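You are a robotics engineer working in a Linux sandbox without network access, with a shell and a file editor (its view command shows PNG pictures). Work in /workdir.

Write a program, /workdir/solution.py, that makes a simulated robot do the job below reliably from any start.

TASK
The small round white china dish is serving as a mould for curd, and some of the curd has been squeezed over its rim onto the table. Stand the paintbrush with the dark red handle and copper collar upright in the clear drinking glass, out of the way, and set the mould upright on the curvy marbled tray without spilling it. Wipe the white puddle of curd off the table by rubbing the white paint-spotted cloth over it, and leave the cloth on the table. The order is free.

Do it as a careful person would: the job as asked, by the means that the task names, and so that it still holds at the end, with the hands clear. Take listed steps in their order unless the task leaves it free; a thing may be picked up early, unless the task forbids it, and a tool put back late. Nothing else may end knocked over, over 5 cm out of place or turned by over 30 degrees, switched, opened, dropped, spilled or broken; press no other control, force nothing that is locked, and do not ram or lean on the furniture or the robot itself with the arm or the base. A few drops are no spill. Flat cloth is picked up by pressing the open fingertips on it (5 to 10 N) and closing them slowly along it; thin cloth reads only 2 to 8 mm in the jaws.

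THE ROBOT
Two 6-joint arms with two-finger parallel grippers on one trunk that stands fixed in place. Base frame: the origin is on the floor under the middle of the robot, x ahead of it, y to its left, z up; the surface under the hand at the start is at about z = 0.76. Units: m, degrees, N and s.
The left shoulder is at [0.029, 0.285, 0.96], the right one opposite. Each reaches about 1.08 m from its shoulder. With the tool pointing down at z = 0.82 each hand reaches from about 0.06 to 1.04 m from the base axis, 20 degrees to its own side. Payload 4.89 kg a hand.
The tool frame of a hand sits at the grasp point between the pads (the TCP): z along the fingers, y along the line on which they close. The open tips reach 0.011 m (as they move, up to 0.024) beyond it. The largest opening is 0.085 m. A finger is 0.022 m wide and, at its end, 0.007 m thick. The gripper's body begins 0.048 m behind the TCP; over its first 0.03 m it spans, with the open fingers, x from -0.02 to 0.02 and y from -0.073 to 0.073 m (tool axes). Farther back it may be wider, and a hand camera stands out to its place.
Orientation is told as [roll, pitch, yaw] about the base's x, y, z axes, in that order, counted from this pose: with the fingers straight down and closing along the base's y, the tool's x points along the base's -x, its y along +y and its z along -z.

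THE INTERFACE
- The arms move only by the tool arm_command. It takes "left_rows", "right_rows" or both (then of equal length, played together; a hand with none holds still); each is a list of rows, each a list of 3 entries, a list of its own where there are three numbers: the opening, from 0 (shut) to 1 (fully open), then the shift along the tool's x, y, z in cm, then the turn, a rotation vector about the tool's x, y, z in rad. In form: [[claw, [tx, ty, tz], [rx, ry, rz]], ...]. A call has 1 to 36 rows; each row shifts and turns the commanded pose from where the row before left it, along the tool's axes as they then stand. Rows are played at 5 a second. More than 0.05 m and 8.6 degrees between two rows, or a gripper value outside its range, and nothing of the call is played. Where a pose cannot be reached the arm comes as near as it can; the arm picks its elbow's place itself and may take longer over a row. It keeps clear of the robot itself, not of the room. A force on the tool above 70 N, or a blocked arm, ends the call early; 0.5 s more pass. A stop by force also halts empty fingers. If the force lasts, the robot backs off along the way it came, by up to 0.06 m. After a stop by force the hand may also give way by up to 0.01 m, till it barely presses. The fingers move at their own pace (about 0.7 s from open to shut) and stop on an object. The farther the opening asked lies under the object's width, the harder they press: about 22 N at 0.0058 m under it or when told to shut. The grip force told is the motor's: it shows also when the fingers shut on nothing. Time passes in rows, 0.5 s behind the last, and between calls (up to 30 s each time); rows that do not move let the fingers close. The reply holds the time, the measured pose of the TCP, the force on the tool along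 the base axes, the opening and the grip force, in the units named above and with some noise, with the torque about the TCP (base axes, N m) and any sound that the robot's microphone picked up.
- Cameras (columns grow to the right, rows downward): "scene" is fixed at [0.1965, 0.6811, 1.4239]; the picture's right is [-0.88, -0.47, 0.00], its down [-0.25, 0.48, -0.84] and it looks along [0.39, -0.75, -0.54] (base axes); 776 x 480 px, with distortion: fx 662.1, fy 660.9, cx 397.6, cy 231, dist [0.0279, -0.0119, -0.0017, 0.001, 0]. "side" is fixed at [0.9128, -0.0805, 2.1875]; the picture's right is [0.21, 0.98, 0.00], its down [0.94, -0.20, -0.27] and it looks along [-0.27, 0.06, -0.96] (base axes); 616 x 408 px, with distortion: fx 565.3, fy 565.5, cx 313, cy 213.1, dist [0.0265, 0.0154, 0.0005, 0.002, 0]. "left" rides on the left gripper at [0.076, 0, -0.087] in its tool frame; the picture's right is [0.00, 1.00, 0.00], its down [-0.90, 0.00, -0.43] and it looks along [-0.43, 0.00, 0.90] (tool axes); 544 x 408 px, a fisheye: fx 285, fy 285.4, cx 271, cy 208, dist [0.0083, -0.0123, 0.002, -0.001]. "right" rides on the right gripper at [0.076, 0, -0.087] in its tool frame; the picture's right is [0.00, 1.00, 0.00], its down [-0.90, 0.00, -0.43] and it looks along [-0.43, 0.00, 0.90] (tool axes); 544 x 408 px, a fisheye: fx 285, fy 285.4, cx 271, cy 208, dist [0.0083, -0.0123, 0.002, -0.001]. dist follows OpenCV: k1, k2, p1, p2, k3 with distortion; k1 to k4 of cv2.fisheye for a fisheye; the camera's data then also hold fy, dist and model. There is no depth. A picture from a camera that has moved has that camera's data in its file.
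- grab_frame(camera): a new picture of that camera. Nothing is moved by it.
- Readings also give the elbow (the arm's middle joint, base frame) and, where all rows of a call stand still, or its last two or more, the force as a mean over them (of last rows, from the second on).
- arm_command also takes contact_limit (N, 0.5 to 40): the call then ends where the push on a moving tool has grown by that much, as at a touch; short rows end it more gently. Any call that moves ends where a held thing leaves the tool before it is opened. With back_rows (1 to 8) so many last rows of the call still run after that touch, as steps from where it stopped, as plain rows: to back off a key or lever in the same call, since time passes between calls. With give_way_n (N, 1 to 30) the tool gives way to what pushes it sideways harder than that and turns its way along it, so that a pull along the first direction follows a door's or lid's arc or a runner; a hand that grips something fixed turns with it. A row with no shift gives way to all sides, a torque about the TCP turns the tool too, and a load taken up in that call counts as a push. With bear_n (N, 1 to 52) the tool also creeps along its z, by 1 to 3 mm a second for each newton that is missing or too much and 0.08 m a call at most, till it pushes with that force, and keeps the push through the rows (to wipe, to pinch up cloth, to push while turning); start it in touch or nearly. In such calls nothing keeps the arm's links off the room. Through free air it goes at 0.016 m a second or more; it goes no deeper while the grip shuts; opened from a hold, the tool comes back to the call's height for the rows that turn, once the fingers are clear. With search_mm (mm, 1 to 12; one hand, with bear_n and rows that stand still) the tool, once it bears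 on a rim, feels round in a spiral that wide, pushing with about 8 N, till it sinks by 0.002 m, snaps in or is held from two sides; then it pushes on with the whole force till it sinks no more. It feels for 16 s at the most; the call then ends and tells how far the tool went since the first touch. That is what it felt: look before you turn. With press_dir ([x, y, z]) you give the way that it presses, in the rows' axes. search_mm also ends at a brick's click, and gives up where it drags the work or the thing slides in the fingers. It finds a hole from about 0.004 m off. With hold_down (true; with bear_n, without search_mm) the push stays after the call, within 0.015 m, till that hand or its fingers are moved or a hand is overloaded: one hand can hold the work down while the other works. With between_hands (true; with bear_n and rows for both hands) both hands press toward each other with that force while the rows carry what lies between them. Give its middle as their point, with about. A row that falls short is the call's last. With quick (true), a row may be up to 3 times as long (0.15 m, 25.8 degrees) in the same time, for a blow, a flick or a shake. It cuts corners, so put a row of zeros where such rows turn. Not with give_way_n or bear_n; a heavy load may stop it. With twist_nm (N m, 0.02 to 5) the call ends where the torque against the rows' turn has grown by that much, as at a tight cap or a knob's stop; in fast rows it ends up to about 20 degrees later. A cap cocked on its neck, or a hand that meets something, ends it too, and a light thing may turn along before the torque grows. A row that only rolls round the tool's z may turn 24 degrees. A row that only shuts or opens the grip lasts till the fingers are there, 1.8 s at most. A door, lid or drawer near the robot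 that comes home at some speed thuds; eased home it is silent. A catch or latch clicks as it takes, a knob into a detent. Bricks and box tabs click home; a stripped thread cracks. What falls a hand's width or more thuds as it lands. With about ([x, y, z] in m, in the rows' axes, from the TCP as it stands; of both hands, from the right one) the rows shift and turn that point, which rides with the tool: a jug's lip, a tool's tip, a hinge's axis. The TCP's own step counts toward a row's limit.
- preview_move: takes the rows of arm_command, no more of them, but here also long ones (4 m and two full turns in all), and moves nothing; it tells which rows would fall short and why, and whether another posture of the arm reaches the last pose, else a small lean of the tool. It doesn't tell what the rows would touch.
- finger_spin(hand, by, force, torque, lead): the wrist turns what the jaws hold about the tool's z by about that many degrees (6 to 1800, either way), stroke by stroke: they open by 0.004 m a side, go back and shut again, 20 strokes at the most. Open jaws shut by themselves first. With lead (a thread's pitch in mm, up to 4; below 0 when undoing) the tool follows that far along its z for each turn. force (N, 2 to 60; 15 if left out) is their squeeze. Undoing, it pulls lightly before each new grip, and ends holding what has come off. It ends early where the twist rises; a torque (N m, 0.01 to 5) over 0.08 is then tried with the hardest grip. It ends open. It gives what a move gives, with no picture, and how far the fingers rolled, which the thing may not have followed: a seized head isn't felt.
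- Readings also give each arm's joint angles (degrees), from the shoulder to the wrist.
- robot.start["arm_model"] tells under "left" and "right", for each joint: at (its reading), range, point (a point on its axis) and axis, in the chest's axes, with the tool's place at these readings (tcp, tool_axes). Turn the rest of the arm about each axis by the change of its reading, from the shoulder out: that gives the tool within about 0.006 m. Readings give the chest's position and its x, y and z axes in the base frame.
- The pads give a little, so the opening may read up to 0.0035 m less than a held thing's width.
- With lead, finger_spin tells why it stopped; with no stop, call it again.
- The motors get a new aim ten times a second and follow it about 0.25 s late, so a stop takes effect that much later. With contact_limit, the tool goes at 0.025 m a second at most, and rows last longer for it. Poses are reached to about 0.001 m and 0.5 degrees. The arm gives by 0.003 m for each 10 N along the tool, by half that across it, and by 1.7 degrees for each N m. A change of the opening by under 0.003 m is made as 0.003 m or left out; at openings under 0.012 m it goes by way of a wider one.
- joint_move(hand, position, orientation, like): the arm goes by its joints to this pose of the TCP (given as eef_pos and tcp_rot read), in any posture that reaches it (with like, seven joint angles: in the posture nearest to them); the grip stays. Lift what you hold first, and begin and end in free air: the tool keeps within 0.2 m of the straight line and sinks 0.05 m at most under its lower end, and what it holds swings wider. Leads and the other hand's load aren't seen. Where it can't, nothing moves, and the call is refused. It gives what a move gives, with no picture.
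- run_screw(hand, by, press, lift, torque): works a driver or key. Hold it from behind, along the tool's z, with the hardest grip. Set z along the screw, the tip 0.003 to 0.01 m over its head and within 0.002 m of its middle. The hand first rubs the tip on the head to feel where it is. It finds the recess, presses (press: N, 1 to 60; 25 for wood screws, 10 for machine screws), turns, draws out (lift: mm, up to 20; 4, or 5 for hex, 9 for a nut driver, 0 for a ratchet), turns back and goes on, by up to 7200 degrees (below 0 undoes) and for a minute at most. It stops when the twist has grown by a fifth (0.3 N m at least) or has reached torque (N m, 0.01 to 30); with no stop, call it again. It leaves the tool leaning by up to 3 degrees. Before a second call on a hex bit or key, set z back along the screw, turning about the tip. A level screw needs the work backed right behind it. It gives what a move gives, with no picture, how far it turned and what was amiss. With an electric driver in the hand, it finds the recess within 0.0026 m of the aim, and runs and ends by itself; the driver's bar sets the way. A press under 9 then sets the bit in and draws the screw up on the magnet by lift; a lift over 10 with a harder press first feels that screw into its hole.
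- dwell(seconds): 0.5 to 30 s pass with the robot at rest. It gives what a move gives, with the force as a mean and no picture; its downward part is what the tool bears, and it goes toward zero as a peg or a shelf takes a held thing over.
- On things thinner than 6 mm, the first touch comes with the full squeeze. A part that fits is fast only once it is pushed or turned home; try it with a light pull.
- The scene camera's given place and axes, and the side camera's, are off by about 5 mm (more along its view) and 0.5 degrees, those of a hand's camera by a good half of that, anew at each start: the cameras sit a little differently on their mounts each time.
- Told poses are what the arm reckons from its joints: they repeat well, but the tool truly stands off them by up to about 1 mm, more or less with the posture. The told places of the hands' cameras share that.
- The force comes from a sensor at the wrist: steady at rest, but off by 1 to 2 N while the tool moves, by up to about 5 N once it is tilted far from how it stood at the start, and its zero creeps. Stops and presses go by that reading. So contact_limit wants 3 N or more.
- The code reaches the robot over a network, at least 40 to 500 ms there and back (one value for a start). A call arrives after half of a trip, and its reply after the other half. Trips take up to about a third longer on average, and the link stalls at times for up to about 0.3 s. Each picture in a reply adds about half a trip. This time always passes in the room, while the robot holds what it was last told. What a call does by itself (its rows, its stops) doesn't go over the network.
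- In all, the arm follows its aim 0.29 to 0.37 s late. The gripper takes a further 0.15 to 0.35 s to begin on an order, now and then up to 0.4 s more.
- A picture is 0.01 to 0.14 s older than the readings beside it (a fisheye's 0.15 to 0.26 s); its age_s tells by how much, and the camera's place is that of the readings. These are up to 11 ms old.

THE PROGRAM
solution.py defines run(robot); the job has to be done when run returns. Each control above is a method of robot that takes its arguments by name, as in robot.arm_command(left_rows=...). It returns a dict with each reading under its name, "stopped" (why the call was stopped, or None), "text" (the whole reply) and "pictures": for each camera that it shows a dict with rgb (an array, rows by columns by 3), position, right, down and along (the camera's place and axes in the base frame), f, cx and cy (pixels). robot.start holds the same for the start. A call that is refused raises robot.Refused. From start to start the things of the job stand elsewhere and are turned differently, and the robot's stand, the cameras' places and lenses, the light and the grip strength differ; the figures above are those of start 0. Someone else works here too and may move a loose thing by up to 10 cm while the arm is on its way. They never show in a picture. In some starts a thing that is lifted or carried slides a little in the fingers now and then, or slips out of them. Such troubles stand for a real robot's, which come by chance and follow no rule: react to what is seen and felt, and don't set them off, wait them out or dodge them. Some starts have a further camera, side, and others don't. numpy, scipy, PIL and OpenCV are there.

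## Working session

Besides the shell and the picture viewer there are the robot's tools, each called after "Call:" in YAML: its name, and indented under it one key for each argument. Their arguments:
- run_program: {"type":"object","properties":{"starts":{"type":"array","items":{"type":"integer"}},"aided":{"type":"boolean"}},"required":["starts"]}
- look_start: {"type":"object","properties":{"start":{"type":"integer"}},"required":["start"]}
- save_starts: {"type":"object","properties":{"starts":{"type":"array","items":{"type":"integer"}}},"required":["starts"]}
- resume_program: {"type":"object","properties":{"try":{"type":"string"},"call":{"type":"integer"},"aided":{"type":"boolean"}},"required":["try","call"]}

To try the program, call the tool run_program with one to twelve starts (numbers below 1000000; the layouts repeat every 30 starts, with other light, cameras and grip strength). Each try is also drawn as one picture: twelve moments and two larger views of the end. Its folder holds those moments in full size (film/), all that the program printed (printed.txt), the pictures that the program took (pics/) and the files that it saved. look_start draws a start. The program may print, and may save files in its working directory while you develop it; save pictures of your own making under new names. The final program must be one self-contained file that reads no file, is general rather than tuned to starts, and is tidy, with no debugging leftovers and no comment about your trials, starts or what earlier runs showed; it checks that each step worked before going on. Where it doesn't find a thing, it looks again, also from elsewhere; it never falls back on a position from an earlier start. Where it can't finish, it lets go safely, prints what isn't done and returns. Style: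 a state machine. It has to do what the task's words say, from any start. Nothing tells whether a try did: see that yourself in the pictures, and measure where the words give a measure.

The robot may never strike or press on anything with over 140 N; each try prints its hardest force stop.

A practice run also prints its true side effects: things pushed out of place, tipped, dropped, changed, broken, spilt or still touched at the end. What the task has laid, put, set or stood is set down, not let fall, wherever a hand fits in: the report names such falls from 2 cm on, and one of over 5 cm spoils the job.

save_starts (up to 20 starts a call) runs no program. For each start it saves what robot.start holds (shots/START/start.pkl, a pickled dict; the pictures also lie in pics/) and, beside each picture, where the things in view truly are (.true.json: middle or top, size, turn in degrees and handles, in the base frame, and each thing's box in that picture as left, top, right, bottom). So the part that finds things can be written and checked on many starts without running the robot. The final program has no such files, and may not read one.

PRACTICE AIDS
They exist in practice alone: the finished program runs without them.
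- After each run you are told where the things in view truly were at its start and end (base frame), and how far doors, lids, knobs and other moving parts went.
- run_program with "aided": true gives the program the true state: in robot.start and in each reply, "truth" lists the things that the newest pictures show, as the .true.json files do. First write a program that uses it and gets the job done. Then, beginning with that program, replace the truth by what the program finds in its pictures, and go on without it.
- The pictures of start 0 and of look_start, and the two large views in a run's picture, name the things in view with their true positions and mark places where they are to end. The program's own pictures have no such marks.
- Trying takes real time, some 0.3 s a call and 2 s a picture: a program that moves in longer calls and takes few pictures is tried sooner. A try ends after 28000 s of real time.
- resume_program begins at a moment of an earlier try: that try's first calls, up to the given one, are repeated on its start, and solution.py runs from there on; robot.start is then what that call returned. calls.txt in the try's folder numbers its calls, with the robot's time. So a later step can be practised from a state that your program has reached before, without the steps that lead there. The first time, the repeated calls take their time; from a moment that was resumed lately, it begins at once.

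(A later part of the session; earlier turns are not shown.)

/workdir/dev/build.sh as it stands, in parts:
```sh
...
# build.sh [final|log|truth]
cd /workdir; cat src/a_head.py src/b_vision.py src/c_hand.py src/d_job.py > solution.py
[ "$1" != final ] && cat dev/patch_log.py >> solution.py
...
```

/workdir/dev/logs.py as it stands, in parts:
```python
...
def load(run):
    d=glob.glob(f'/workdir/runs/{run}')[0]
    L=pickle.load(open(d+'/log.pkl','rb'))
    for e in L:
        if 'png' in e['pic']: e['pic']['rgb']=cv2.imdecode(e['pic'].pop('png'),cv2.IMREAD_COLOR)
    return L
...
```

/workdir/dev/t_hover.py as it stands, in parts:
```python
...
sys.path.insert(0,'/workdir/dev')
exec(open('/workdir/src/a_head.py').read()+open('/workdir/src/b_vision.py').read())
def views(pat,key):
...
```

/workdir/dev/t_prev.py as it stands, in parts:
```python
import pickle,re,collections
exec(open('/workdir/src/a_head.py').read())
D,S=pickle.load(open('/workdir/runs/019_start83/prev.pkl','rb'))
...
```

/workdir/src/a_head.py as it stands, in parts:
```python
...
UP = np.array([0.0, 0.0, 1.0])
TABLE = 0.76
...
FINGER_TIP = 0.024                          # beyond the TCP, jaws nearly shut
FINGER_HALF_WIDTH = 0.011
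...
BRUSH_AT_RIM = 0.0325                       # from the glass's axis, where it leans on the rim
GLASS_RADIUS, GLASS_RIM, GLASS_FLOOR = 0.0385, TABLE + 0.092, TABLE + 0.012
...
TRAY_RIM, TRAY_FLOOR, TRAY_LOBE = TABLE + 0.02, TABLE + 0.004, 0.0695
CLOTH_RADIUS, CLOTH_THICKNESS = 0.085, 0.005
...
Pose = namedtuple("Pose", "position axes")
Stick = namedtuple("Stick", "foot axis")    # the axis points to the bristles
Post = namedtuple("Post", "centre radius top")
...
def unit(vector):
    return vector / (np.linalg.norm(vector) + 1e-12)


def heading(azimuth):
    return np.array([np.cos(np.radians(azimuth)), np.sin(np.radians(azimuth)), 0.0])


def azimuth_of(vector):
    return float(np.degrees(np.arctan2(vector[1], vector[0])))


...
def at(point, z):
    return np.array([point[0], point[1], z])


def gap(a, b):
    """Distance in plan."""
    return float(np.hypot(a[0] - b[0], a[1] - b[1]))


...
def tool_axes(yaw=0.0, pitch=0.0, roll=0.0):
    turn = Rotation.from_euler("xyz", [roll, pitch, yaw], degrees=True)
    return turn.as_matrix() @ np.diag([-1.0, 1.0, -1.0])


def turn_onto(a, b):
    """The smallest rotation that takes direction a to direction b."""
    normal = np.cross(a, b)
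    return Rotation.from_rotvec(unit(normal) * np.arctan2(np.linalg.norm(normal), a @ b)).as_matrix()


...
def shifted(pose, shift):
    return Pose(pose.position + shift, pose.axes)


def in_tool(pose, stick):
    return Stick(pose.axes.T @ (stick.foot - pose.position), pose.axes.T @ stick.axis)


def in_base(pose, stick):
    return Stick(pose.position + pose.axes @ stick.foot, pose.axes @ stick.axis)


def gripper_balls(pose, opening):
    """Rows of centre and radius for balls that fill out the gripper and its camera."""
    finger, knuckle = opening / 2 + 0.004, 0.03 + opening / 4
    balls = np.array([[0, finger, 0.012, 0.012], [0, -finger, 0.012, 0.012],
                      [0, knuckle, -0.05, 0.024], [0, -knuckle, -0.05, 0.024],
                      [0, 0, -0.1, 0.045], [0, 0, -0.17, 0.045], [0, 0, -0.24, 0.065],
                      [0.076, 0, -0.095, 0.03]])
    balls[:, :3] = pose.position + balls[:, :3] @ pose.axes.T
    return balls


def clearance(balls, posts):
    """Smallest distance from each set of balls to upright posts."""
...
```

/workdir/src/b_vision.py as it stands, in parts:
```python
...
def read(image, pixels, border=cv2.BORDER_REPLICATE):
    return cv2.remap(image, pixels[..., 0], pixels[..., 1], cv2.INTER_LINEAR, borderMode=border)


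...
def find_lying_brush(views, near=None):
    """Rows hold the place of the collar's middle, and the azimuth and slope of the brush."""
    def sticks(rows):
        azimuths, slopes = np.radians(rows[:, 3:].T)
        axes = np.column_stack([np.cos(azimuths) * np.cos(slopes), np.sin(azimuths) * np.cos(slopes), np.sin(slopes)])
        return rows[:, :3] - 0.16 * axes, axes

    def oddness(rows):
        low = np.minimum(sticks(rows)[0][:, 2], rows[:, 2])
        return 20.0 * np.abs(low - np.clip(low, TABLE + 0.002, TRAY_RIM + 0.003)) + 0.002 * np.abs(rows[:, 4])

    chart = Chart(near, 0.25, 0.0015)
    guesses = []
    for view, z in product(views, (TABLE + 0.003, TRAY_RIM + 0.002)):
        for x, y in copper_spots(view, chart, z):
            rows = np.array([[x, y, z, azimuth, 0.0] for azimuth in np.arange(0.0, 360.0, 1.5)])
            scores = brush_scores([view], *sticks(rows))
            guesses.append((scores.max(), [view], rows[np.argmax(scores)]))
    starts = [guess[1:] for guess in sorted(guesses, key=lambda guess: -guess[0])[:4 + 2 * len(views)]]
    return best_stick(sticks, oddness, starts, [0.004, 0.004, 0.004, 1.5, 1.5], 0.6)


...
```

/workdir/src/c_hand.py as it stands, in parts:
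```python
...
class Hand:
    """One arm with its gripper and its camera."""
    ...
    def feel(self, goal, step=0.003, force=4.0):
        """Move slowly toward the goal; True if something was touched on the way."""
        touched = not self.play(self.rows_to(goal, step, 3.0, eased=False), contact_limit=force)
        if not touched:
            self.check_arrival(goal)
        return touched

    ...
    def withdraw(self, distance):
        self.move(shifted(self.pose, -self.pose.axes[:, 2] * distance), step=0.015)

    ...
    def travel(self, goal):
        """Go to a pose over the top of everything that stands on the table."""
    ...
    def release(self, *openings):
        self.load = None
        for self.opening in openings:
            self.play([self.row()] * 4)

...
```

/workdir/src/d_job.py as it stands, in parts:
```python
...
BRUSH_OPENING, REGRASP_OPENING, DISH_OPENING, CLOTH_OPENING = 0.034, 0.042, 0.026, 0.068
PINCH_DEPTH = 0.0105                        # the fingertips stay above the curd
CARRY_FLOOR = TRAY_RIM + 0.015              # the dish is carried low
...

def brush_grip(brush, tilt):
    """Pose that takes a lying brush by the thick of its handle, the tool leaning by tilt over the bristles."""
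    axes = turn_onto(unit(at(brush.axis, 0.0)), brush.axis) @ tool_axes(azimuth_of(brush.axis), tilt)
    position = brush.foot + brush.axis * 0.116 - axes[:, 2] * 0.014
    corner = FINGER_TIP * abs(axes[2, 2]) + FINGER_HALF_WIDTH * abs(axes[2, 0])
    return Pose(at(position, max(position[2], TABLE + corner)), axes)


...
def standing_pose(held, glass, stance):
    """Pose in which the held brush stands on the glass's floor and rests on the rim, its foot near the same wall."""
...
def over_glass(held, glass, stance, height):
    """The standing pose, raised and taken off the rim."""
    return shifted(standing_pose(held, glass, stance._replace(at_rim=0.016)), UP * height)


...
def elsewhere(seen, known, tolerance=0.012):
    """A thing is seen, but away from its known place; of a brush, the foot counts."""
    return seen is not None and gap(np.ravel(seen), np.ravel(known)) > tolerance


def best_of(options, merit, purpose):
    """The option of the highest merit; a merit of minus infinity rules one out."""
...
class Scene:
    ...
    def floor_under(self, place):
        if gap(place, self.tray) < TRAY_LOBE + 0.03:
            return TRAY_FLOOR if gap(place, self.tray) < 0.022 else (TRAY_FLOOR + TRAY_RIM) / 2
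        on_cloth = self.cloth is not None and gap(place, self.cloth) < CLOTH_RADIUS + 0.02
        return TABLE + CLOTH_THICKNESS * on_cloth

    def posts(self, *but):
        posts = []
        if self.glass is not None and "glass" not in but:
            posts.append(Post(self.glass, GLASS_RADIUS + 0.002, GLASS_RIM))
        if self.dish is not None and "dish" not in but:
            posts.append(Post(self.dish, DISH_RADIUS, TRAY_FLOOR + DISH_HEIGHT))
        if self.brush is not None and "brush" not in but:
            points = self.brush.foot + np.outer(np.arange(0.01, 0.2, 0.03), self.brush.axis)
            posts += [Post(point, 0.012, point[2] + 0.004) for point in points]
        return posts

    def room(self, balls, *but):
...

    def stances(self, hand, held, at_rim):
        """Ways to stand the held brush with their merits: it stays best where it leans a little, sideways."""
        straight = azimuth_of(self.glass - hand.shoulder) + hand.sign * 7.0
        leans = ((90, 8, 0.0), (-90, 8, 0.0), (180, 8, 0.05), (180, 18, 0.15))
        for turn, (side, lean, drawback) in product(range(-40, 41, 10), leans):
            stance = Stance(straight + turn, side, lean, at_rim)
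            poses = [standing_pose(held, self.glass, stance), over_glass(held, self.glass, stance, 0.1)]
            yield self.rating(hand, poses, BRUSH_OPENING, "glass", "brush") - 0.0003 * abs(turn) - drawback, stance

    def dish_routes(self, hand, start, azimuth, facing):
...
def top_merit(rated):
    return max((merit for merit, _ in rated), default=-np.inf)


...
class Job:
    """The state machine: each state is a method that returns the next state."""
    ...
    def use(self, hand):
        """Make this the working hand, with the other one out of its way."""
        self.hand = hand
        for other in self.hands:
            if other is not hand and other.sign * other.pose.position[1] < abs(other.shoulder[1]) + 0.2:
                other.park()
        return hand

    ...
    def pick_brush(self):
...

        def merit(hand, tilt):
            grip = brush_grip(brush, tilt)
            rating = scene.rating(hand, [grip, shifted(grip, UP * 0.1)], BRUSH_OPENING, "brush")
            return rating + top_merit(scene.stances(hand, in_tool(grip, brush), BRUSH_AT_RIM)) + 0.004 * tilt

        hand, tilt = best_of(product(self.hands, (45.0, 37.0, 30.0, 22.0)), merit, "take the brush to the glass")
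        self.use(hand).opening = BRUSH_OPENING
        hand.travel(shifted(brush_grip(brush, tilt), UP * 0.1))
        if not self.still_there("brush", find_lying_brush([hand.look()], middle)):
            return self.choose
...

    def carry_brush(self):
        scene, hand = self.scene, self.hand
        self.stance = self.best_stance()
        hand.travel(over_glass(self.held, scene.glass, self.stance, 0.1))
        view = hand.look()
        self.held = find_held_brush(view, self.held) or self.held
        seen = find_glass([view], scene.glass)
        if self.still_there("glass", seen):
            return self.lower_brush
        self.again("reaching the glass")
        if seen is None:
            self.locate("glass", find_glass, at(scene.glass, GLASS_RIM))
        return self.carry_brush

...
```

```bash
cd /workdir; grep -B1 -E "SEE lying_brush err.*s0.800" runs/01[4-7]_*/trace.txt | grep SEE | cut -c1-150; python3 - <<'E'
def sub(p,a,b):
    s=open(p).read(); assert s.count(a)==1,(p,a,s.count(a)); open(p,'w').write(s.replace(a,b))
c='src/c_hand.py'; d='src/d_job.py'; h='src/a_head.py'; v='src/b_vision.py'
sub(v,"[0.004, 0.004, 0.004, 1.5, 1.5], 0.6)","[0.004, 0.004, 0.004, 1.5, 1.5], 0.57 if near is None else 0.67)")
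sub(d,'''def brush_grip(brush, tilt):
    """Pose that takes a lying brush by the thick of its handle, the tool leaning by tilt over the bristles."""
    axes = turn_onto(unit(at(brush.axis, 0.0)), brush.axis) @ tool_axes(azimuth_of(brush.axis), tilt)
    position = brush.foot + brush.axis * 0.116 - axes[:, 2] * 0.014
    corner = FINGER_TIP * abs(axes[2, 2]) + FINGER_HALF_WIDTH * abs(axes[2, 0])
    return Pose(at(position, max(position[2], TABLE + corner)), axes)
''','''def brush_grip(brush, floor, tilt, along):
    """Pose that takes a lying brush so far along its handle, the tool leaning by tilt over the bristles."""
    axes = turn_onto(unit(at(brush.axis, 0.0)), brush.axis) @ tool_axes(azimuth_of(brush.axis), tilt)
    position = brush.foot + brush.axis * along - axes[:, 2] * 0.014
    corner = FINGER_TIP * abs(axes[2, 2]) + FINGER_HALF_WIDTH * abs(axes[2, 0])
    return Pose(at(position, max(position[2], floor + corner)), axes)


def laying_pose(held, brush):
    """Pose in which the held brush lies like the given one."""
    axes = tool_axes(azimuth_of(brush.axis))
    axes = turn_onto(axes @ held.axis, brush.axis) @ axes
    return Pose(brush.foot - axes @ held.foot, axes)
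''')
sub(d,'''PINCH_DEPTH = ''','''THICK_OF_HANDLE = 0.116                     # from the brush's foot
PINCH_DEPTH = ''')
sub(d,'''            points = self.brush.foot + np.outer(np.arange(0.01, 0.2, 0.03), self.brush.axis)
            posts += [Post(point, 0.012, point[2] + 0.004) for point in points]
        return posts
''','''            posts += [Post(point, 0.012, point[2] + 0.004) for point in points_of(self.brush)]
        return posts

    def low_things(self):
        """Posts for the things that the hands pass over, but that nothing is to be laid on."""
        things = [(self.tray, 0.15), (self.cloth, 0.12), (self.wiped_place, 0.06)]
        return [Post(place, radius, TRAY_RIM) for place, radius in things if place is not None]
''')
sub(h,'''def gripper_balls(''','''def points_of(brush):
    return brush.foot + np.outer(np.arange(0.01, 0.2, 0.03), brush.axis)


def gripper_balls(''')
sub(d,'''    def stances(self, hand, held, at_rim):''','''    def grip_rating(self, hand, grip):
        return self.rating(hand, [grip, shifted(grip, UP * 0.1)], BRUSH_OPENING, "brush")

    def stances(self, hand, held, at_rim=BRUSH_AT_RIM):''')
sub(d,'''            poses = [standing_pose(held, self.glass, stance), over_glass(held, self.glass, stance, 0.1)]
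            yield self.rating(hand, poses, BRUSH_OPENING, "glass", "brush") - 0.0003 * abs(turn) - drawback, stance
''','''            pose, over = standing_pose(held, self.glass, stance), over_glass(held, self.glass, stance, 0.1)
            if pose.axes[2, 2] < -0.2 and pose.position[2] > GLASS_RIM + 0.025:
                rating = self.rating(hand, [pose, over], BRUSH_OPENING, "glass", "brush")
                yield rating - 0.0003 * abs(turn) - drawback, stance
''')
sub(d,'''        def merit(hand, tilt):
            grip = brush_grip(brush, tilt)
            rating = scene.rating(hand, [grip, shifted(grip, UP * 0.1)], BRUSH_OPENING, "brush")
            return rating + top_merit(scene.stances(hand, in_tool(grip, brush), BRUSH_AT_RIM)) + 0.004 * tilt

        hand, tilt = best_of(product(self.hands, (45.0, 37.0, 30.0, 22.0)), merit, "take the brush to the glass")
        self.use(hand).opening = BRUSH_OPENING
        hand.travel(shifted(brush_grip(brush, tilt), UP * 0.1))
''','''        floor = min(scene.floor_under(middle), TABLE + CLOTH_THICKNESS)

        def merit(hand, tilt, along):
            """A grip in which the brush cannot be stood will still do for laying it elsewhere."""
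            grip = brush_grip(brush, floor, tilt, along)
            onward = top_merit(scene.stances(hand, in_tool(grip, brush))) + 0.004 * tilt
            return scene.grip_rating(hand, grip) + max(onward, along - 0.001 * abs(tilt) - 1.0)

        options = product(self.hands, (45.0, 37.0, 30.0, 22.0, 0.0, -22.0, -45.0), (THICK_OF_HANDLE, 0.075, 0.04))
        hand, *hold = best_of(options, merit, "take the brush")
        self.use(hand).opening = BRUSH_OPENING
        hand.travel(shifted(brush_grip(brush, floor, *hold), UP * 0.1))
''')
sub(d,'''        grip = brush_grip(brush, tilt)
        if hand.feel(shifted(grip, UP * 0.025)''','''        grip = brush_grip(brush, floor, *hold)
        if hand.feel(shifted(grip, UP * 0.025)''')
sub(d,'''    def carry_brush(self):
        scene, hand = self.scene, self.hand
''','''    def lay_brush(self):
        """Lay the brush on a free part of the table, the way round that suits a hand which reaches the glass."""
        scene, hand = self.scene, self.hand
        brushes = [Stick(np.array([x, y, TABLE + 0.004]) - heading(azimuth) * 0.09, heading(azimuth))
                   for x, y, azimuth in product((0.45, 0.55, 0.65, 0.75), (-0.24, -0.12, 0.0, 0.12), range(0, 360, 30))]
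        grips = [brush_grip(brush, TABLE, 45.0, THICK_OF_HANDLE) for brush in brushes]
        takers = {taker: top_merit(scene.stances(taker, in_tool(grips[0], brushes[0]))) for taker in self.hands}

        def merit(brush, grip):
            room = clearance(np.pad(points_of(brush), ((0, 0), (0, 1))), scene.posts() + scene.low_things())
            onward = max(scene.grip_rating(taker, grip) + standing for taker, standing in takers.items())
            return onward + scene.grip_rating(hand, laying_pose(self.held, brush)) if room > 0.01 else -np.inf

        brush, _ = best_of(zip(brushes, grips), merit, "bring the brush to the glass")
        pose = laying_pose(self.held, brush)
        hand.travel(shifted(pose, UP * 0.05))
        hand.feel(shifted(pose, -UP * 0.005), step=0.004, force=3.0)
        hand.release(BRUSH_OPENING)
        scene.brush = brush
        hand.withdraw(0.07)
        return self.choose

    def carry_brush(self):
        scene, hand = self.scene, self.hand
        if top_merit(scene.stances(hand, self.held)) == -np.inf:
            return self.lay_brush
''')
sub(d,"top_merit(scene.stances(hand, in_tool(grip, brush), BRUSH_AT_RIM))","top_merit(scene.stances(hand, in_tool(grip, brush)))")
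E
cat > dev/t_relay.py <<'E'
import sys,time,pickle,json,glob,numpy as np
exec(''.join(open('/workdir/src/'+f).read() for f in ('a_head.py','b_vision.py','c_hand.py','d_job.py')))
class R: pass
class Stop(Exception): pass
rng=np.random.default_rng(int(sys.argv[1])); C=Counter()
for n in range(30):
    r=R(); r.start=pickle.load(open(f'/workdir/shots/{n}/start.pkl','rb')); T={}
    for f in glob.glob(f'/workdir/shots/{n}/pics/*.true.json'):
        j=json.load(open(f))
        for t in (j if isinstance(j,list) else j.get('things',j.get('truth'))): T[t['name']]=t
    tab=np.array(T['white table']['top']); J=Job(r); S=J.scene
    S.glass=np.array(T['water glass']['centre']); S.dish=np.array(T['china mixing dish']['centre']); S.cloth=tab+[-0.137,-0.387,0]; S.wiped_place=tab+[-0.343,-0.382,0]
    S.tray=tab+[0.03,-0.184,0]; S.ornament=[Post(tab+[0.105,-0.192,0],0.034,0.82)]; S.clutter=[Post(tab+[0.115,-0.645,0],0.05,0.93)]
    brush=Stick(tab+[0.021,-0.188-0.0885,0.022],np.array([0,1.,0]))
    if int(sys.argv[1])%2:
        while True:
            u=rng.uniform(); ax=heading(rng.uniform(0,360)); p=at(S.tray*u+S.glass*(1-u)+rng.normal(size=3)*0.05,TABLE+0.004); brush=Stick(p-ax*0.09,ax)
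            if clearance(np.pad(points_of(brush),((0,0),(0,1))),S.posts()+S.ornament+S.clutter)>0.004: break
    else:
        for _ in range(99):
            p=S.glass+heading(rng.uniform(-60,30))*0.1
            if gap(p,S.dish)>0.09 and gap(p,S.tray)>0.13 and gap(p,S.clutter[0].centre)>0.1: S.glass=p; break
    G=[]
    def trav(s,goal): G.append((s,goal)); raise Stop
    Hand.travel=trav; Job.use=lambda s,h:(setattr(s,'hand',h),h)[1]; Job.locate=lambda s,*a:s.scene.brush
    S.brush=brush; o=''; t0=time.time()
    try:
        try: J.pick_brush()
        except Stop: pass
        J.held=in_tool(shifted(G[-1][1],-UP*0.1),brush); S.brush=None
        if top_merit(S.stances(J.hand,J.held))==-np.inf:
            o='relay %s'%J.hand.side
            try: J.lay_brush()
            except Stop: pass
            b=in_base(shifted(G[-1][1],-UP*0.05),J.held); o+=' to %s az%d'%((b.foot+b.axis*0.09).round(2),azimuth_of(b.axis))
    except Setback as e: o+=' '+str(e)
    if o: print(n,o,'glass',S.glass[:2].round(2),'brush',(brush.foot+0.09*brush.axis)[:2].round(2),int(azimuth_of(brush.axis)),'%.0fs'%(time.time()-t0))
E
for s in 0 1 3; do python3 dev/t_relay.py $s > /tmp/plan_$s.txt 2>&1 & done; wait; cat /tmp/plan_[013].txt
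```

```text
runs/015_start70/trace.txt-   SEE standing_brush None s0.101
runs/015_start70/trace.txt:   SEE lying_brush err[ 11 -12 -16] lean 90/101 s0.800
runs/015_start70/trace.txt:   SEE lying_brush err[-4 -8  4] lean 94/101 s0.800
runs/017_start90/trace.txt:   SEE lying_brush err[ 0  0 -4] lean 88/84 s0.800
4 relay left to [ 0.45 -0.24  0.76] az30 glass [ 1.09 -0.02] brush [0.85 0.16] 90 0s
16 relay left to [ 0.45 -0.24  0.76] az90 glass [ 0.98 -0.24] brush [0.8  0.16] 90 0s
21 relay left to [ 0.45 -0.24  0.76] az-90 glass [ 1.09 -0.03] brush [0.8  0.16] 90 1s
1 relay left to [ 0.45 -0.12  0.76] az29 glass [0.84 0.06] brush [0.85 0.14] -62 0s
2 relay left to [0.45 0.12 0.76] az29 glass [ 0.93 -0.05] brush [0.86 0.01] 48 0s
7 relay left to [0.45 0.   0.76] az180 glass [ 0.93 -0.03] brush [0.83 0.08] -37 1s
8 relay left to [ 0.45 -0.24  0.76] az29 glass [ 0.88 -0.09] brush [0.76 0.08] -29 0s
9 relay left to [0.45 0.12 0.76] az0 glass [ 0.68 -0.34] brush [ 0.62 -0.28] -83 1s
12 relay left to [ 0.45 -0.24  0.76] az59 glass [ 0.79 -0.11] brush [0.79 0.04] -47 1s
16 relay left to [ 0.45 -0.12  0.76] az180 glass [ 0.89 -0.2 ] brush [0.82 0.03] -10 0s
17 relay left to [ 0.45 -0.24  0.76] az29 glass [ 0.88 -0.11] brush [0.79 0.06] -29 0s
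23 relay left to [ 0.45 -0.24  0.76] az89 glass [ 0.88 -0.06] brush [ 0.81 -0.03] -69 1s
25  there is no way to take the brush glass [ 0.92 -0.09] brush [ 0.91 -0.01] -157 0s
3 relay left to [0.45 0.12 0.76] az0 glass [ 0.86 -0.17] brush [ 0.83 -0.  ] 32 1s
5 relay left to [0.45 0.12 0.76] az0 glass [ 0.66 -0.19] brush [0.88 0.12] -43 0s
7  there is no way to take the brush glass [ 0.93 -0.03] brush [ 0.9  -0.12] -157 0s
8 relay left to [ 0.45 -0.12  0.76] az180 glass [ 0.88 -0.09] brush [0.9  0.02] -53 1s
10  there is no way to take the brush glass [ 0.87 -0.12] brush [ 0.93 -0.06] 76 0s
11 relay left to [0.45 0.12 0.76] az0 glass [ 0.82 -0.25] brush [ 0.87 -0.01] -54 0s
12 relay left to [ 0.45 -0.24  0.76] az60 glass [ 0.79 -0.11] brush [0.76 0.  ] -105 0s
23 relay left to [ 0.45 -0.24  0.76] az89 glass [ 0.88 -0.06] brush [0.76 0.07] -22 0s
24 relay left to [ 0.45 -0.24  0.76] az29 glass [0.96 0.01] brush [0.81 0.12] -54 1s
25 relay left to [ 0.45 -0.24  0.76] az59 glass [ 0.92 -0.09] brush [0.88 0.07] -77 1s
```

```bash
cd /workdir && ls && wc -l src/* && cat dev/build.sh && cat src/a_head.py src/b_vision.py
```

```text
__pycache__
dev
pics
runs
shots
solution.py
src
start0
view
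  119 src/a_head.py
  382 src/b_vision.py
  219 src/c_hand.py
  630 src/d_job.py
 1350 total
#!/bin/bash
# build.sh [final|log|truth]
cd /workdir; cat src/a_head.py src/b_vision.py src/c_hand.py src/d_job.py > solution.py
[ "$1" != final ] && cat dev/patch_log.py >> solution.py
[ "$1" = truth ] && cat dev/patch_truth.py >> solution.py
[ -n "$2" ] && cat $2 >> solution.py
python3 -m py_compile solution.py && wc -l solution.py
"""Stand the red brush in the glass, set the curd mould on the tray, wipe up the puddle.

Things are found by matching their outlines in the pictures, and are looked at
again from close by just before each grasp. Units: m, degrees, N; base frame.
"""
from collections import Counter, namedtuple
from itertools import product

import cv2
import numpy as np
from scipy import ndimage
from scipy.spatial.transform import Rotation

UP = np.array([0.0, 0.0, 1.0])
TABLE = 0.76
WORK_AREA = (0.16, 1.18, -0.56, 0.50)       # x from, x to, y from, y to

FULL_OPENING = 0.085
FINGER_TIP = 0.024                          # beyond the TCP, jaws nearly shut
FINGER_HALF_WIDTH = 0.011
TRAVEL_HEIGHT = TABLE + 0.27

BRUSH_AT_RIM = 0.0325                       # from the glass's axis, where it leans on the rim
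GLASS_RADIUS, GLASS_RIM, GLASS_FLOOR = 0.0385, TABLE + 0.092, TABLE + 0.012
DISH_RADIUS, DISH_HEIGHT, DISH_FLARE = 0.042, 0.027, 12.0
TRAY_RIM, TRAY_FLOOR, TRAY_LOBE = TABLE + 0.02, TABLE + 0.004, 0.0695
CLOTH_RADIUS, CLOTH_THICKNESS = 0.085, 0.005
SMALL_DROP = 1.3e-4                         # its area, shadow included; anything larger is wiped again

Pose = namedtuple("Pose", "position axes")
Stick = namedtuple("Stick", "foot axis")    # the axis points to the bristles
Post = namedtuple("Post", "centre radius top")


class Setback(Exception):
    """A step did not go as planned."""


# ---------------------------------------------------------------- geometry

def unit(vector):
    return vector / (np.linalg.norm(vector) + 1e-12)


def heading(azimuth):
    return np.array([np.cos(np.radians(azimuth)), np.sin(np.radians(azimuth)), 0.0])


def azimuth_of(vector):
    return float(np.degrees(np.arctan2(vector[1], vector[0])))


def wrap(angle):
    return (angle + 180.0) % 360.0 - 180.0


def at(point, z):
    return np.array([point[0], point[1], z])


def gap(a, b):
    """Distance in plan."""
    return float(np.hypot(a[0] - b[0], a[1] - b[1]))


def lean_of(axis):
    return float(np.degrees(np.arccos(np.clip(axis[2], -1.0, 1.0))))


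def tool_axes(yaw=0.0, pitch=0.0, roll=0.0):
    turn = Rotation.from_euler("xyz", [roll, pitch, yaw], degrees=True)
    return turn.as_matrix() @ np.diag([-1.0, 1.0, -1.0])


def turn_onto(a, b):
    """The smallest rotation that takes direction a to direction b."""
    normal = np.cross(a, b)
    return Rotation.from_rotvec(unit(normal) * np.arctan2(np.linalg.norm(normal), a @ b)).as_matrix()


def turn_between(a, b):
    return float(np.degrees(Rotation.from_matrix(a.axes.T @ b.axes).magnitude()))


def shifted(pose, shift):
    return Pose(pose.position + shift, pose.axes)


def in_tool(pose, stick):
    return Stick(pose.axes.T @ (stick.foot - pose.position), pose.axes.T @ stick.axis)


def in_base(pose, stick):
    return Stick(pose.position + pose.axes @ stick.foot, pose.axes @ stick.axis)


def points_of(brush):
    return brush.foot + np.outer(np.arange(0.01, 0.2, 0.03), brush.axis)


def gripper_balls(pose, opening):
    """Rows of centre and radius for balls that fill out the gripper and its camera."""
    finger, knuckle = opening / 2 + 0.004, 0.03 + opening / 4
    balls = np.array([[0, finger, 0.012, 0.012], [0, -finger, 0.012, 0.012],
                      [0, knuckle, -0.05, 0.024], [0, -knuckle, -0.05, 0.024],
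                      [0, 0, -0.1, 0.045], [0, 0, -0.17, 0.045], [0, 0, -0.24, 0.065],
                      [0.076, 0, -0.095, 0.03]])
    balls[:, :3] = pose.position + balls[:, :3] @ pose.axes.T
    return balls


def clearance(balls, posts):
    """Smallest distance from each set of balls to upright posts."""
    x, y, radius, top = np.array([[*post.centre[:2], post.radius, post.top] for post in posts]).reshape(-1, 4).T
    beside = np.hypot(balls[..., :1] - x, balls[..., 1:2] - y) - radius
    distance = np.hypot(np.maximum(beside, 0.0), np.maximum(balls[..., 2:3] - top, 0.0)) - balls[..., 3:]
    return distance.min(axis=(-2, -1), initial=1.0)


# ---------------------------------------------------------------- seeing

class View:
    """A picture of a hand's fisheye camera, as logarithms of its colours, with the gripper masked out."""

    def __init__(self, picture, pose, opening, offset):
        self.pose = pose
        self.place = np.array(picture["position"], float) + pose.axes @ offset
        self.axes = np.array([picture["right"], picture["down"], picture["along"]], float)
        self.focal = np.array([picture["f"], picture["fy"]])
        self.middle = np.array([picture["cx"], picture["cy"]])
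        self.bend = np.append(np.array(picture["dist"], float)[::-1], 1.0)
        rgb = np.asarray(picture["rgb"], np.float32)
        self.colour = np.log(rgb + 12.0)
        self.light = self.colour.mean(axis=2)
        self.white = float(np.percentile(self.light[:230], 75))
        self.glare = np.log(252 + 12.0) - self.white
        self.free = np.ones(self.light.shape, np.float32)
        inner = max(1200.0 * opening - 8.0, 5.0)
        finger = np.array([[inner, -54], [inner + 42, -54], [inner + 85, 2], [300, 60], [300, 150],
                           [0, 150], [0, 77], [0.9 * inner, 77]])
        for side in (-1, 1):
            cv2.fillPoly(self.free, [np.int32(self.project(pose.position[None]) + finger * [side, 1])], 0.0)

    def project(self, points):
        local = (points - self.place) @ self.axes.T
        aside = np.hypot(local[..., 0], local[..., 1]) + 1e-9
        angle = np.arctan2(aside, local[..., 2])
        radius = angle * np.polyval(self.bend, angle ** 2)
        pixels = local[..., :2] * (radius / aside)[..., None] * self.focal + self.middle
        return np.where(angle[..., None] < 1.02, pixels, -99.0).astype(np.float32)

    def sees(self, pixels):
        return read(self.free, pixels, cv2.BORDER_CONSTANT) > 0.99

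    def without(self, post):
        """Mask out the top of a post as well."""
        rim = self.project(np.array([at(post.centre, post.top) + heading(a) * post.radius for a in range(0, 360, 10)]))
        cv2.fillConvexPoly(self.free, cv2.convexHull(np.int32(rim[rim[:, 0] > -99.0])), 0.0)
        return self


class Chart:
    """A level grid over the work area, or round a place, onto which pictures are laid."""

    def __init__(self, near=None, half=0.16, step=0.00075):
        if near is None:
            (x0, x1, y0, y1), step = WORK_AREA, max(step, 0.0015)
        else:
            x0, x1, y0, y1 = near[0] - half, near[0] + half, near[1] - half, near[1] + half
        self.step = step
        self.grid = np.dstack(np.meshgrid(np.arange(x0, x1, step), np.arange(y0, y1, step), indexing="ij"))

    def lay(self, view, z):
        """The view's colours on the plane at height z, with white as 0, and how sharply it sees each place."""
        points = np.dstack([self.grid, np.full(self.grid.shape[:2], z)])
        pixels = view.project(points)
        sharpness = 0.4 ** 2 * (view.place[2] - z) / np.linalg.norm(points - view.place, axis=2) ** 3
        return read(view.colour, pixels) - view.white, view.sees(pixels) * np.minimum(sharpness, 1.0) ** 2

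    def blur(self, image, size):
        return cv2.GaussianBlur(image.astype(np.float32), (0, 0), max(0.9, size / self.step))

    def median(self, image, size):
        coarse = cv2.resize(image, None, fx=15 * self.step / size, fy=15 * self.step / size, interpolation=cv2.INTER_AREA)
        coarse = ndimage.median_filter(coarse, size=(15, 15, 1)[:image.ndim])
        return cv2.resize(coarse, image.shape[1::-1])

    def disc(self, radius):
        return cv2.getStructuringElement(cv2.MORPH_ELLIPSE, (2 * round(radius / self.step) + 1,) * 2)

    def widen(self, mask, radius):
        return ndimage.distance_transform_edt(~mask) * self.step <= radius if mask.any() else mask

    def around(self, point, radius):
        return np.linalg.norm(self.grid - point[:2], axis=2) < radius

    def peak(self, score, least):
        """The place of the highest score, or None if that is under least."""
        index = np.unravel_index(np.argmax(score), score.shape)
        return at(self.grid[index], TABLE) if score[index] >= least else None


def read(image, pixels, border=cv2.BORDER_REPLICATE):
    return cv2.remap(image, pixels[..., 0], pixels[..., 1], cv2.INTER_LINEAR, borderMode=border)


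def spread(image, kernel):
    kernel = (kernel / np.abs(kernel).sum()).astype(np.float32)
    return cv2.filter2D(image.astype(np.float32), -1, kernel, borderType=cv2.BORDER_CONSTANT)


def patches_of(mask):
    labels, count = ndimage.label(mask)
    return (labels == label for label in range(1, count + 1))


def sideways(pixels, ahead):
    """Unit vectors in the picture, square to the way from pixels to ahead."""
    way = (ahead - pixels)[..., ::-1] * np.float32([1, -1])
    return way / (np.linalg.norm(way, axis=-1, keepdims=True) + 1e-6)


def search(score, start, scatter, count=600, rounds=9):
    """Maximise score(rows of parameters) by ever narrower sampling; gives the best row and its score."""
    random = np.random.default_rng(0)
    best, scatter = np.atleast_2d(start).astype(float), np.array(scatter, float)
    for _ in range(rounds):
        rows = best[random.integers(len(best), size=count)] + random.normal(size=(count, len(scatter))) * scatter
        rows = np.vstack([best, rows])
        scores = score(rows)
        best, scatter = rows[np.argsort(-scores)[:10]], scatter * 0.62
    return best[0], float(scores.max())


def camera_offset(views):
    """How far a camera sits off its told place, in tool axes, judged by the tips of the open fingers."""
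    corners = np.array([[11, 7, 2], [11, 7, 9], [11, 0, 9], [-11, 0, 9], [-11, 0, -9]]) / 1000.0
    corners[:, 1] += FULL_OPENING / 2
    outline = corners[:-1] + np.linspace(0.1, 0.9, 7)[:, None, None] * np.diff(corners, axis=0)

    def score(offsets):
        total = 0.0
        for view, side in product(views, (-1, 1)):
            points = (outline * [1, side, 1] - offsets[:, None, None]) @ view.pose.axes.T + view.pose.position
            pixels = view.project(points).reshape(len(offsets), -1, 2)
            pixels, out = pixels[:, :-4], sideways(pixels[:, :-4], pixels[:, 4:]) * np.float32(-1.2 * side)
            total += np.tanh(read(view.light, pixels + out) - read(view.light, pixels - out)).mean(axis=1)
        return total

    return search(score, np.zeros(3), [0.003] * 3, count=1500)[0]


# -- round things

def edges(chart, light):
    """Sharp edges as complex numbers: a strength from 0 to 1, at twice the angle of their normal."""
    along_x, along_y = np.gradient(chart.blur(light, 0.0007) - chart.blur(light, 0.003), chart.step)
    slope = along_x + 1j * along_y
    return slope ** 2 / (np.abs(slope) ** 2 + 15.0 ** 2)


def dark_lines(chart, light):
    """Thin dark lines, in the same form as edges."""
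    depth = cv2.morphologyEx(chart.blur(light, 0.0005), cv2.MORPH_BLACKHAT, chart.disc(0.004))
    along_x, along_y = np.gradient(chart.blur(light, 0.0012))
    (xx, xy), yy = np.gradient(along_x), np.gradient(along_y, axis=1)
    bend = xx - yy + 2j * xy
    return bend / (np.abs(bend) + 1e-4) * depth ** 2 / (depth ** 2 + 0.12 ** 2) * (xx + yy > 0)


def ring_scores(views, chart, z, radius, feature, shades, width=0.001):
    """How well a level ring fits at each place, where the band inside it lies between two shades."""
    span = np.arange(-round(radius / chart.step) - 8, round(radius / chart.step) + 9) * chart.step
    offset = span[:, None] + 1j * span[None, :]
    outside = np.abs(offset) - radius
    ring, band = np.exp(-0.5 * (outside / width) ** 2), np.abs(outside + 0.018) < 0.005
    normal = np.exp(2j * np.angle(offset))
    total, weight = 0.0, 0.0
    for view in views:
        colour, seen = chart.lay(view, z)
        light = colour.mean(axis=2)
        field = feature(chart, light) * seen
        fit = (spread(field.real, ring * normal.real) + spread(field.imag, ring * normal.imag)) * 2 / np.pi
        shade = spread(light * seen, band) / (spread(seen, band) + 1e-3)
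        fit *= np.clip(1.0 + 5.0 * np.minimum(shade - shades[0], shades[1] - shade), 0.0, 1.0)
        if len(views) > 1:
            fit = cv2.dilate(fit, chart.disc(0.003)) + 0.1 * fit
        total, weight = total + fit, weight + spread(seen, ring)
    return total / np.maximum(weight, 0.7)


def find_glass(views, near=None):
    chart = Chart(near)
    scores = ring_scores(views, chart, GLASS_RIM, GLASS_RADIUS, dark_lines, (-0.7, 1.0))
    return chart.peak(scores, 0.45 if near is None else 0.36)


def find_dish(views, near=None, floor=TABLE):
    chart = Chart(near)
    return chart.peak(ring_scores(views, chart, floor + DISH_HEIGHT, DISH_RADIUS, edges, (-0.2, 1.0)), 0.51)


def find_tray(views, near=None):
    """The middle of the tray's large lobe."""
    chart = Chart(near, 0.19, 0.001)
    scores = ring_scores(views, chart, TRAY_RIM, TRAY_LOBE, edges, (-1.0, -0.1), 0.0018)
    return chart.peak(scores, 0.33 if near is None else 0.39)


def find_ornament(views, tray):
    """A post for the reddish thing that stands on the tray, if there is one."""
    chart = Chart(tray, 0.17, 0.003)
    laid = [chart.lay(view, TRAY_RIM + 0.025) for view in views]
    red = sum(np.clip(colour[..., 0] - colour[..., 1], 0.0, 0.3) * seen for colour, seen in laid)
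    red = chart.blur(red, 0.015) / np.maximum(chart.blur(sum(seen for _, seen in laid), 0.015), 0.1)
    place = chart.peak(red * chart.around(tray, 0.11), 0.12)
    return [] if place is None else [Post(place, 0.034, TRAY_RIM + 0.04)]


def find_clutter(views):
    """Posts wherever all pictures show something dark at the height of the glass's rim."""
    chart = Chart(step=0.005)
    laid = [chart.lay(view, GLASS_RIM) for view in views]
    dark = sum((colour.mean(axis=2) < -0.4) & (seen > 0.02) for colour, seen in laid)
    seeing = sum(seen > 0.02 for _, seen in laid)
    solid = ndimage.binary_erosion((dark == seeing) & (seeing > 1))[::3, ::3]
    outline = solid & ~ndimage.binary_erosion(solid)
    return [Post(place, 0.03, GLASS_RIM + 0.08) for place in chart.grid[::3, ::3][outline]]


# -- the brush

def brush_scores(views, feet, axes):
    """How well brushes fit the pictures: a dark handle that ends at the foot, a copper collar, dark bristles."""
    pieces = ([-7, -4, -1.5], np.linspace(1, 137, 20), np.linspace(146, 176, 8), [140, 143, 180, 183])
    along = np.concatenate(pieces) / 1000.0
    parts = np.repeat(np.eye(len(pieces)), [len(piece) for piece in pieces], axis=0)
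    radius = np.interp(along, [0.0, 0.06, 0.115, 0.145, 0.18], [0.0015, 0.003, 0.004, 0.0032, 0.0018])
    by_shade = along < 0.139
    points = feet[:, None] + along[:, None] * axes[:, None]
    total, weight = 0.0, 0.3
    for view in views:
        pixels = view.project(points)
        across = sideways(pixels, view.project(points + 0.002 * axes[:, None]))
        half = (radius * view.focal[0] / np.linalg.norm(points - view.place, axis=2))[..., None].astype(np.float32)
        inside, beside = (np.stack([read(view.colour, pixels + side * across * reach) for side in (-1, 1)])
                          for reach in (0.5 * half, half + 1.5))
        darker = np.tanh((beside.mean(axis=3) - inside.mean(axis=3).min(axis=0)) / 0.6)
        redder = np.tanh(((inside.mean(axis=0) - beside) @ np.float32([1, 0, -1])) / 0.35)
        fit = np.where(by_shade, darker, redder)
        flank = across * (half + 1.5) * np.float32(by_shade)[:, None]
        seen = view.sees(pixels + flank) & view.sees(pixels - flank)
        total += ((fit.min(axis=0) + fit.mean(axis=0)) / 2 * seen) @ parts
        weight += seen @ parts
    beyond, handle, collar, past_collar = (total / weight).T
    return 0.55 * handle + 0.45 * np.minimum(collar, handle + 0.1) - 0.08 * (np.abs(beyond) + np.abs(past_collar))


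def best_stick(sticks, oddness, starts, scatter, least):
    """The best of the brushes that sticks(rows) describes, from each start (views, rows); None if it fits badly."""
    fits = [search(lambda rows: brush_scores(views, *sticks(rows)) - oddness(rows), start, scatter)
            for views, start in starts]
    row, fit = max(fits, key=lambda fit: fit[1], default=(None, 0.0))
    return Stick(*(part[0] for part in sticks(row[None]))) if fit >= least else None


def copper_spots(view, chart, z):
    """Small places that are redder than what lies round them."""
    colour, seen = chart.lay(view, z)
    red = chart.blur(colour[..., 0] - colour[..., 2], 0.002)
    red = cv2.morphologyEx(red, cv2.MORPH_TOPHAT, chart.disc(0.008)) * (seen > 0.1)
    peaks = (red == cv2.dilate(red, chart.disc(0.008))) & (red > 0.12)
    return chart.grid[peaks][np.argsort(-red[peaks])[:25]]


def find_lying_brush(views, near=None):
    """Rows hold the place of the collar's middle, and the azimuth and slope of the brush."""
    def sticks(rows):
        azimuths, slopes = np.radians(rows[:, 3:].T)
        axes = np.column_stack([np.cos(azimuths) * np.cos(slopes), np.sin(azimuths) * np.cos(slopes), np.sin(slopes)])
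        return rows[:, :3] - 0.16 * axes, axes

    def oddness(rows):
        low = np.minimum(sticks(rows)[0][:, 2], rows[:, 2])
        return 20.0 * np.abs(low - np.clip(low, TABLE + 0.002, TRAY_RIM + 0.003)) + 0.002 * np.abs(rows[:, 4])

    chart = Chart(near, 0.25, 0.0015)
    guesses = []
    for view, z in product(views, (TABLE + 0.003, TRAY_RIM + 0.002)):
        for x, y in copper_spots(view, chart, z):
            rows = np.array([[x, y, z, azimuth, 0.0] for azimuth in np.arange(0.0, 360.0, 1.5)])
            scores = brush_scores([view], *sticks(rows))
            guesses.append((scores.max(), [view], rows[np.argmax(scores)]))
    starts = [guess[1:] for guess in sorted(guesses, key=lambda guess: -guess[0])[:4 + 2 * len(views)]]
    return best_stick(sticks, oddness, starts, [0.004, 0.004, 0.004, 1.5, 1.5], 0.57 if near is None else 0.67)


def find_held_brush(view, held):
    """The brush in tool axes. Rows hold how far it has slid, shifted and turned between the pads."""
    across = np.array([0.0, 1.0, 0.0])
    axis = unit(held.axis * [1, 0, 1])
    normal, length = np.cross(axis, across), -held.foot @ axis
    grip = (held.foot + axis * length) * [1, 0, 1]

    def sticks(rows):
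        axes = axis + np.outer(rows[:, 3], normal) + np.outer(rows[:, 4], across)
        axes /= np.linalg.norm(axes, axis=1, keepdims=True)
        feet = grip + np.outer(rows[:, 1], normal) + np.outer(rows[:, 2], across) - axes * (length + rows[:, :1])
        return view.pose.position + feet @ view.pose.axes.T, axes @ view.pose.axes.T

    starts = [([view], [slide, 0, 0, turn, 0]) for slide, turn in product((-0.015, 0.0, 0.015), (-0.2, 0.0, 0.2))]
    brush = best_stick(sticks, lambda rows: np.abs(rows) @ [0.5, 5.0, 1.0, 0.25, 0.3], starts,
                       [0.005, 0.001, 0.001, 0.06, 0.015], 0.35)
    return brush and in_tool(view.pose, brush)


def find_standing_brush(views, glass):
    """Rows hold where the brush meets the glass's floor and where it passes the rim, from the glass's axis."""
    def sticks(rows):
        feet = np.column_stack([glass[:2] + rows[:, :2], np.full(len(rows), GLASS_FLOOR + 0.001)])
        axes = np.column_stack([rows[:, 2:] - rows[:, :2], np.full(len(rows), GLASS_RIM - GLASS_FLOOR)])
        return feet, axes / np.linalg.norm(axes, axis=1, keepdims=True)

    def oddness(rows):
        outside = np.maximum(np.hypot(rows[:, 0], rows[:, 1]) - BRUSH_AT_RIM, 0.0)
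        return 30.0 * (outside + np.maximum(np.abs(np.hypot(rows[:, 2], rows[:, 3]) - BRUSH_AT_RIM) - 0.003, 0.0))

    feet = [foot for foot in product(np.arange(-0.03, 0.031, 0.005), repeat=2) if np.hypot(*foot) < BRUSH_AT_RIM]
    rows = np.array([[*foot, *heading(azimuth)[:2] * BRUSH_AT_RIM] for foot in feet for azimuth in range(0, 360, 4)])
    likeliest = rows[np.argsort(-brush_scores(views, *sticks(rows)))[:30]]
    return best_stick(sticks, oddness, [(views, likeliest)], [0.003] * 4, 0.38)


# -- the cloth and the curd

def find_cloth(views, near=None, glass=None):
    """The middle of a cluster of small, faint violet, green and pink spots with no gaudy paint among them.

    Dark places rule a cluster out as well, except near a known place, where they may be the cloth's folds.
    """
    chart = Chart(near, 0.2, 0.0015)
    total, weight = 0.0, 0.0
    for view in views:
        colour, seen = chart.lay(view, TABLE + 0.004)
        colour = chart.blur(colour, 0.0015)
        foreign = (np.ptp(colour, axis=2) > 0.5) | (colour.mean(axis=2) < -0.8) & (near is None)
        red, green, blue = np.moveaxis(colour - chart.blur(colour, 0.012), 2, 0)
        tints = np.dstack([blue - np.maximum(red, green), green - np.maximum(red, blue), red - np.maximum(green, blue)])
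        tints = cv2.morphologyEx(np.maximum(tints, 0.0), cv2.MORPH_TOPHAT, chart.disc(0.007))
        total = total + np.dstack([np.clip(tints / 0.02 - 1.0, 0.0, 1.0), foreign]) * seen[..., None]
        weight = weight + seen
    shares = chart.blur(total, 0.025) / np.maximum(chart.blur(weight, 0.025), 0.2)[..., None]
    scores = np.cbrt(shares[..., :3].prod(axis=2))
    scores *= np.maximum(1.0 - cv2.dilate(shares[..., 3], chart.disc(0.025)) / 0.06, 0.0)
    if near is not None:
        scores *= chart.around(near, 0.13)
    if glass is not None:
        scores *= ~chart.around(glass, 0.1)
    return chart.peak(chart.blur(scores, 0.018), 0.006)


def find_puddle(views, dish):
    """Points of a smooth patch, other than the dish, that is lighter and creamier than the bare table round it."""
    chart = Chart()
    total, weight = 0.0, 1e-3
    for view in views:
        colour, seen = chart.lay(view, TABLE + 0.002)
        seen *= colour.max(axis=2) < view.glare
        total, weight = total + (colour - chart.median(colour, 0.22)) * seen[..., None], weight + seen
    colour = chart.blur(total / weight[..., None], 0.002)
    light = colour.mean(axis=2)
    cream = np.minimum(colour[..., 0] - colour[..., 2], 0.06) + 0.4 * np.minimum(light, 0.08)
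    best, best_fit = None, -0.035
    for patch in patches_of(ndimage.binary_opening((cream > 0.03) & (light > 0.0), chart.disc(0.005))):
        points = chart.grid[patch]
        if 0.0015 < len(points) * chart.step ** 2 < 0.014 and (dish is None or gap(points.mean(axis=0), dish) > 0.05):
            border = chart.widen(patch, 0.03) & ~chart.widen(patch, 0.01)
            fit = cream[patch].mean() - 2.0 * (np.abs(light[border]).mean() + light[patch].std())
            if fit > best_fit:
                best, best_fit = points, fit
    return best


def find_smears(view, middle, posts):
    """The patches of curd, as points, that are left between the posts; None if the picture cannot tell."""
    chart = Chart(middle, 0.18)
    colour, seen = chart.lay(view, TABLE + 0.001)
    if np.mean(((seen > 0) & (colour.min(axis=2) < view.glare))[chart.around(middle, 0.1)]) < 0.8:
        return None
    colour = chart.blur(colour, 0.0008)
    light, blue = colour.mean(axis=2), colour[..., 2] - colour[..., 1]
    foreign = (light < -0.6) | (blue - np.median(blue) > 0.08) | (seen == 0)
    bare = ~chart.widen(ndimage.binary_opening(foreign, chart.disc(0.001)), 0.012) & chart.around(middle, 0.16)
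    for post in posts:
        bare &= ~chart.around(post.centre, post.radius + 0.04)
    relief = np.abs(light - chart.median(light, 0.03))
    marks = bare & (relief > max(0.03, 7.0 * np.median(relief)))
    smears = [chart.grid[patch & marks] for patch in patches_of(chart.widen(marks, 0.008))]
    return [smear for smear in smears if len(smear) * chart.step ** 2 > SMALL_DROP]
```

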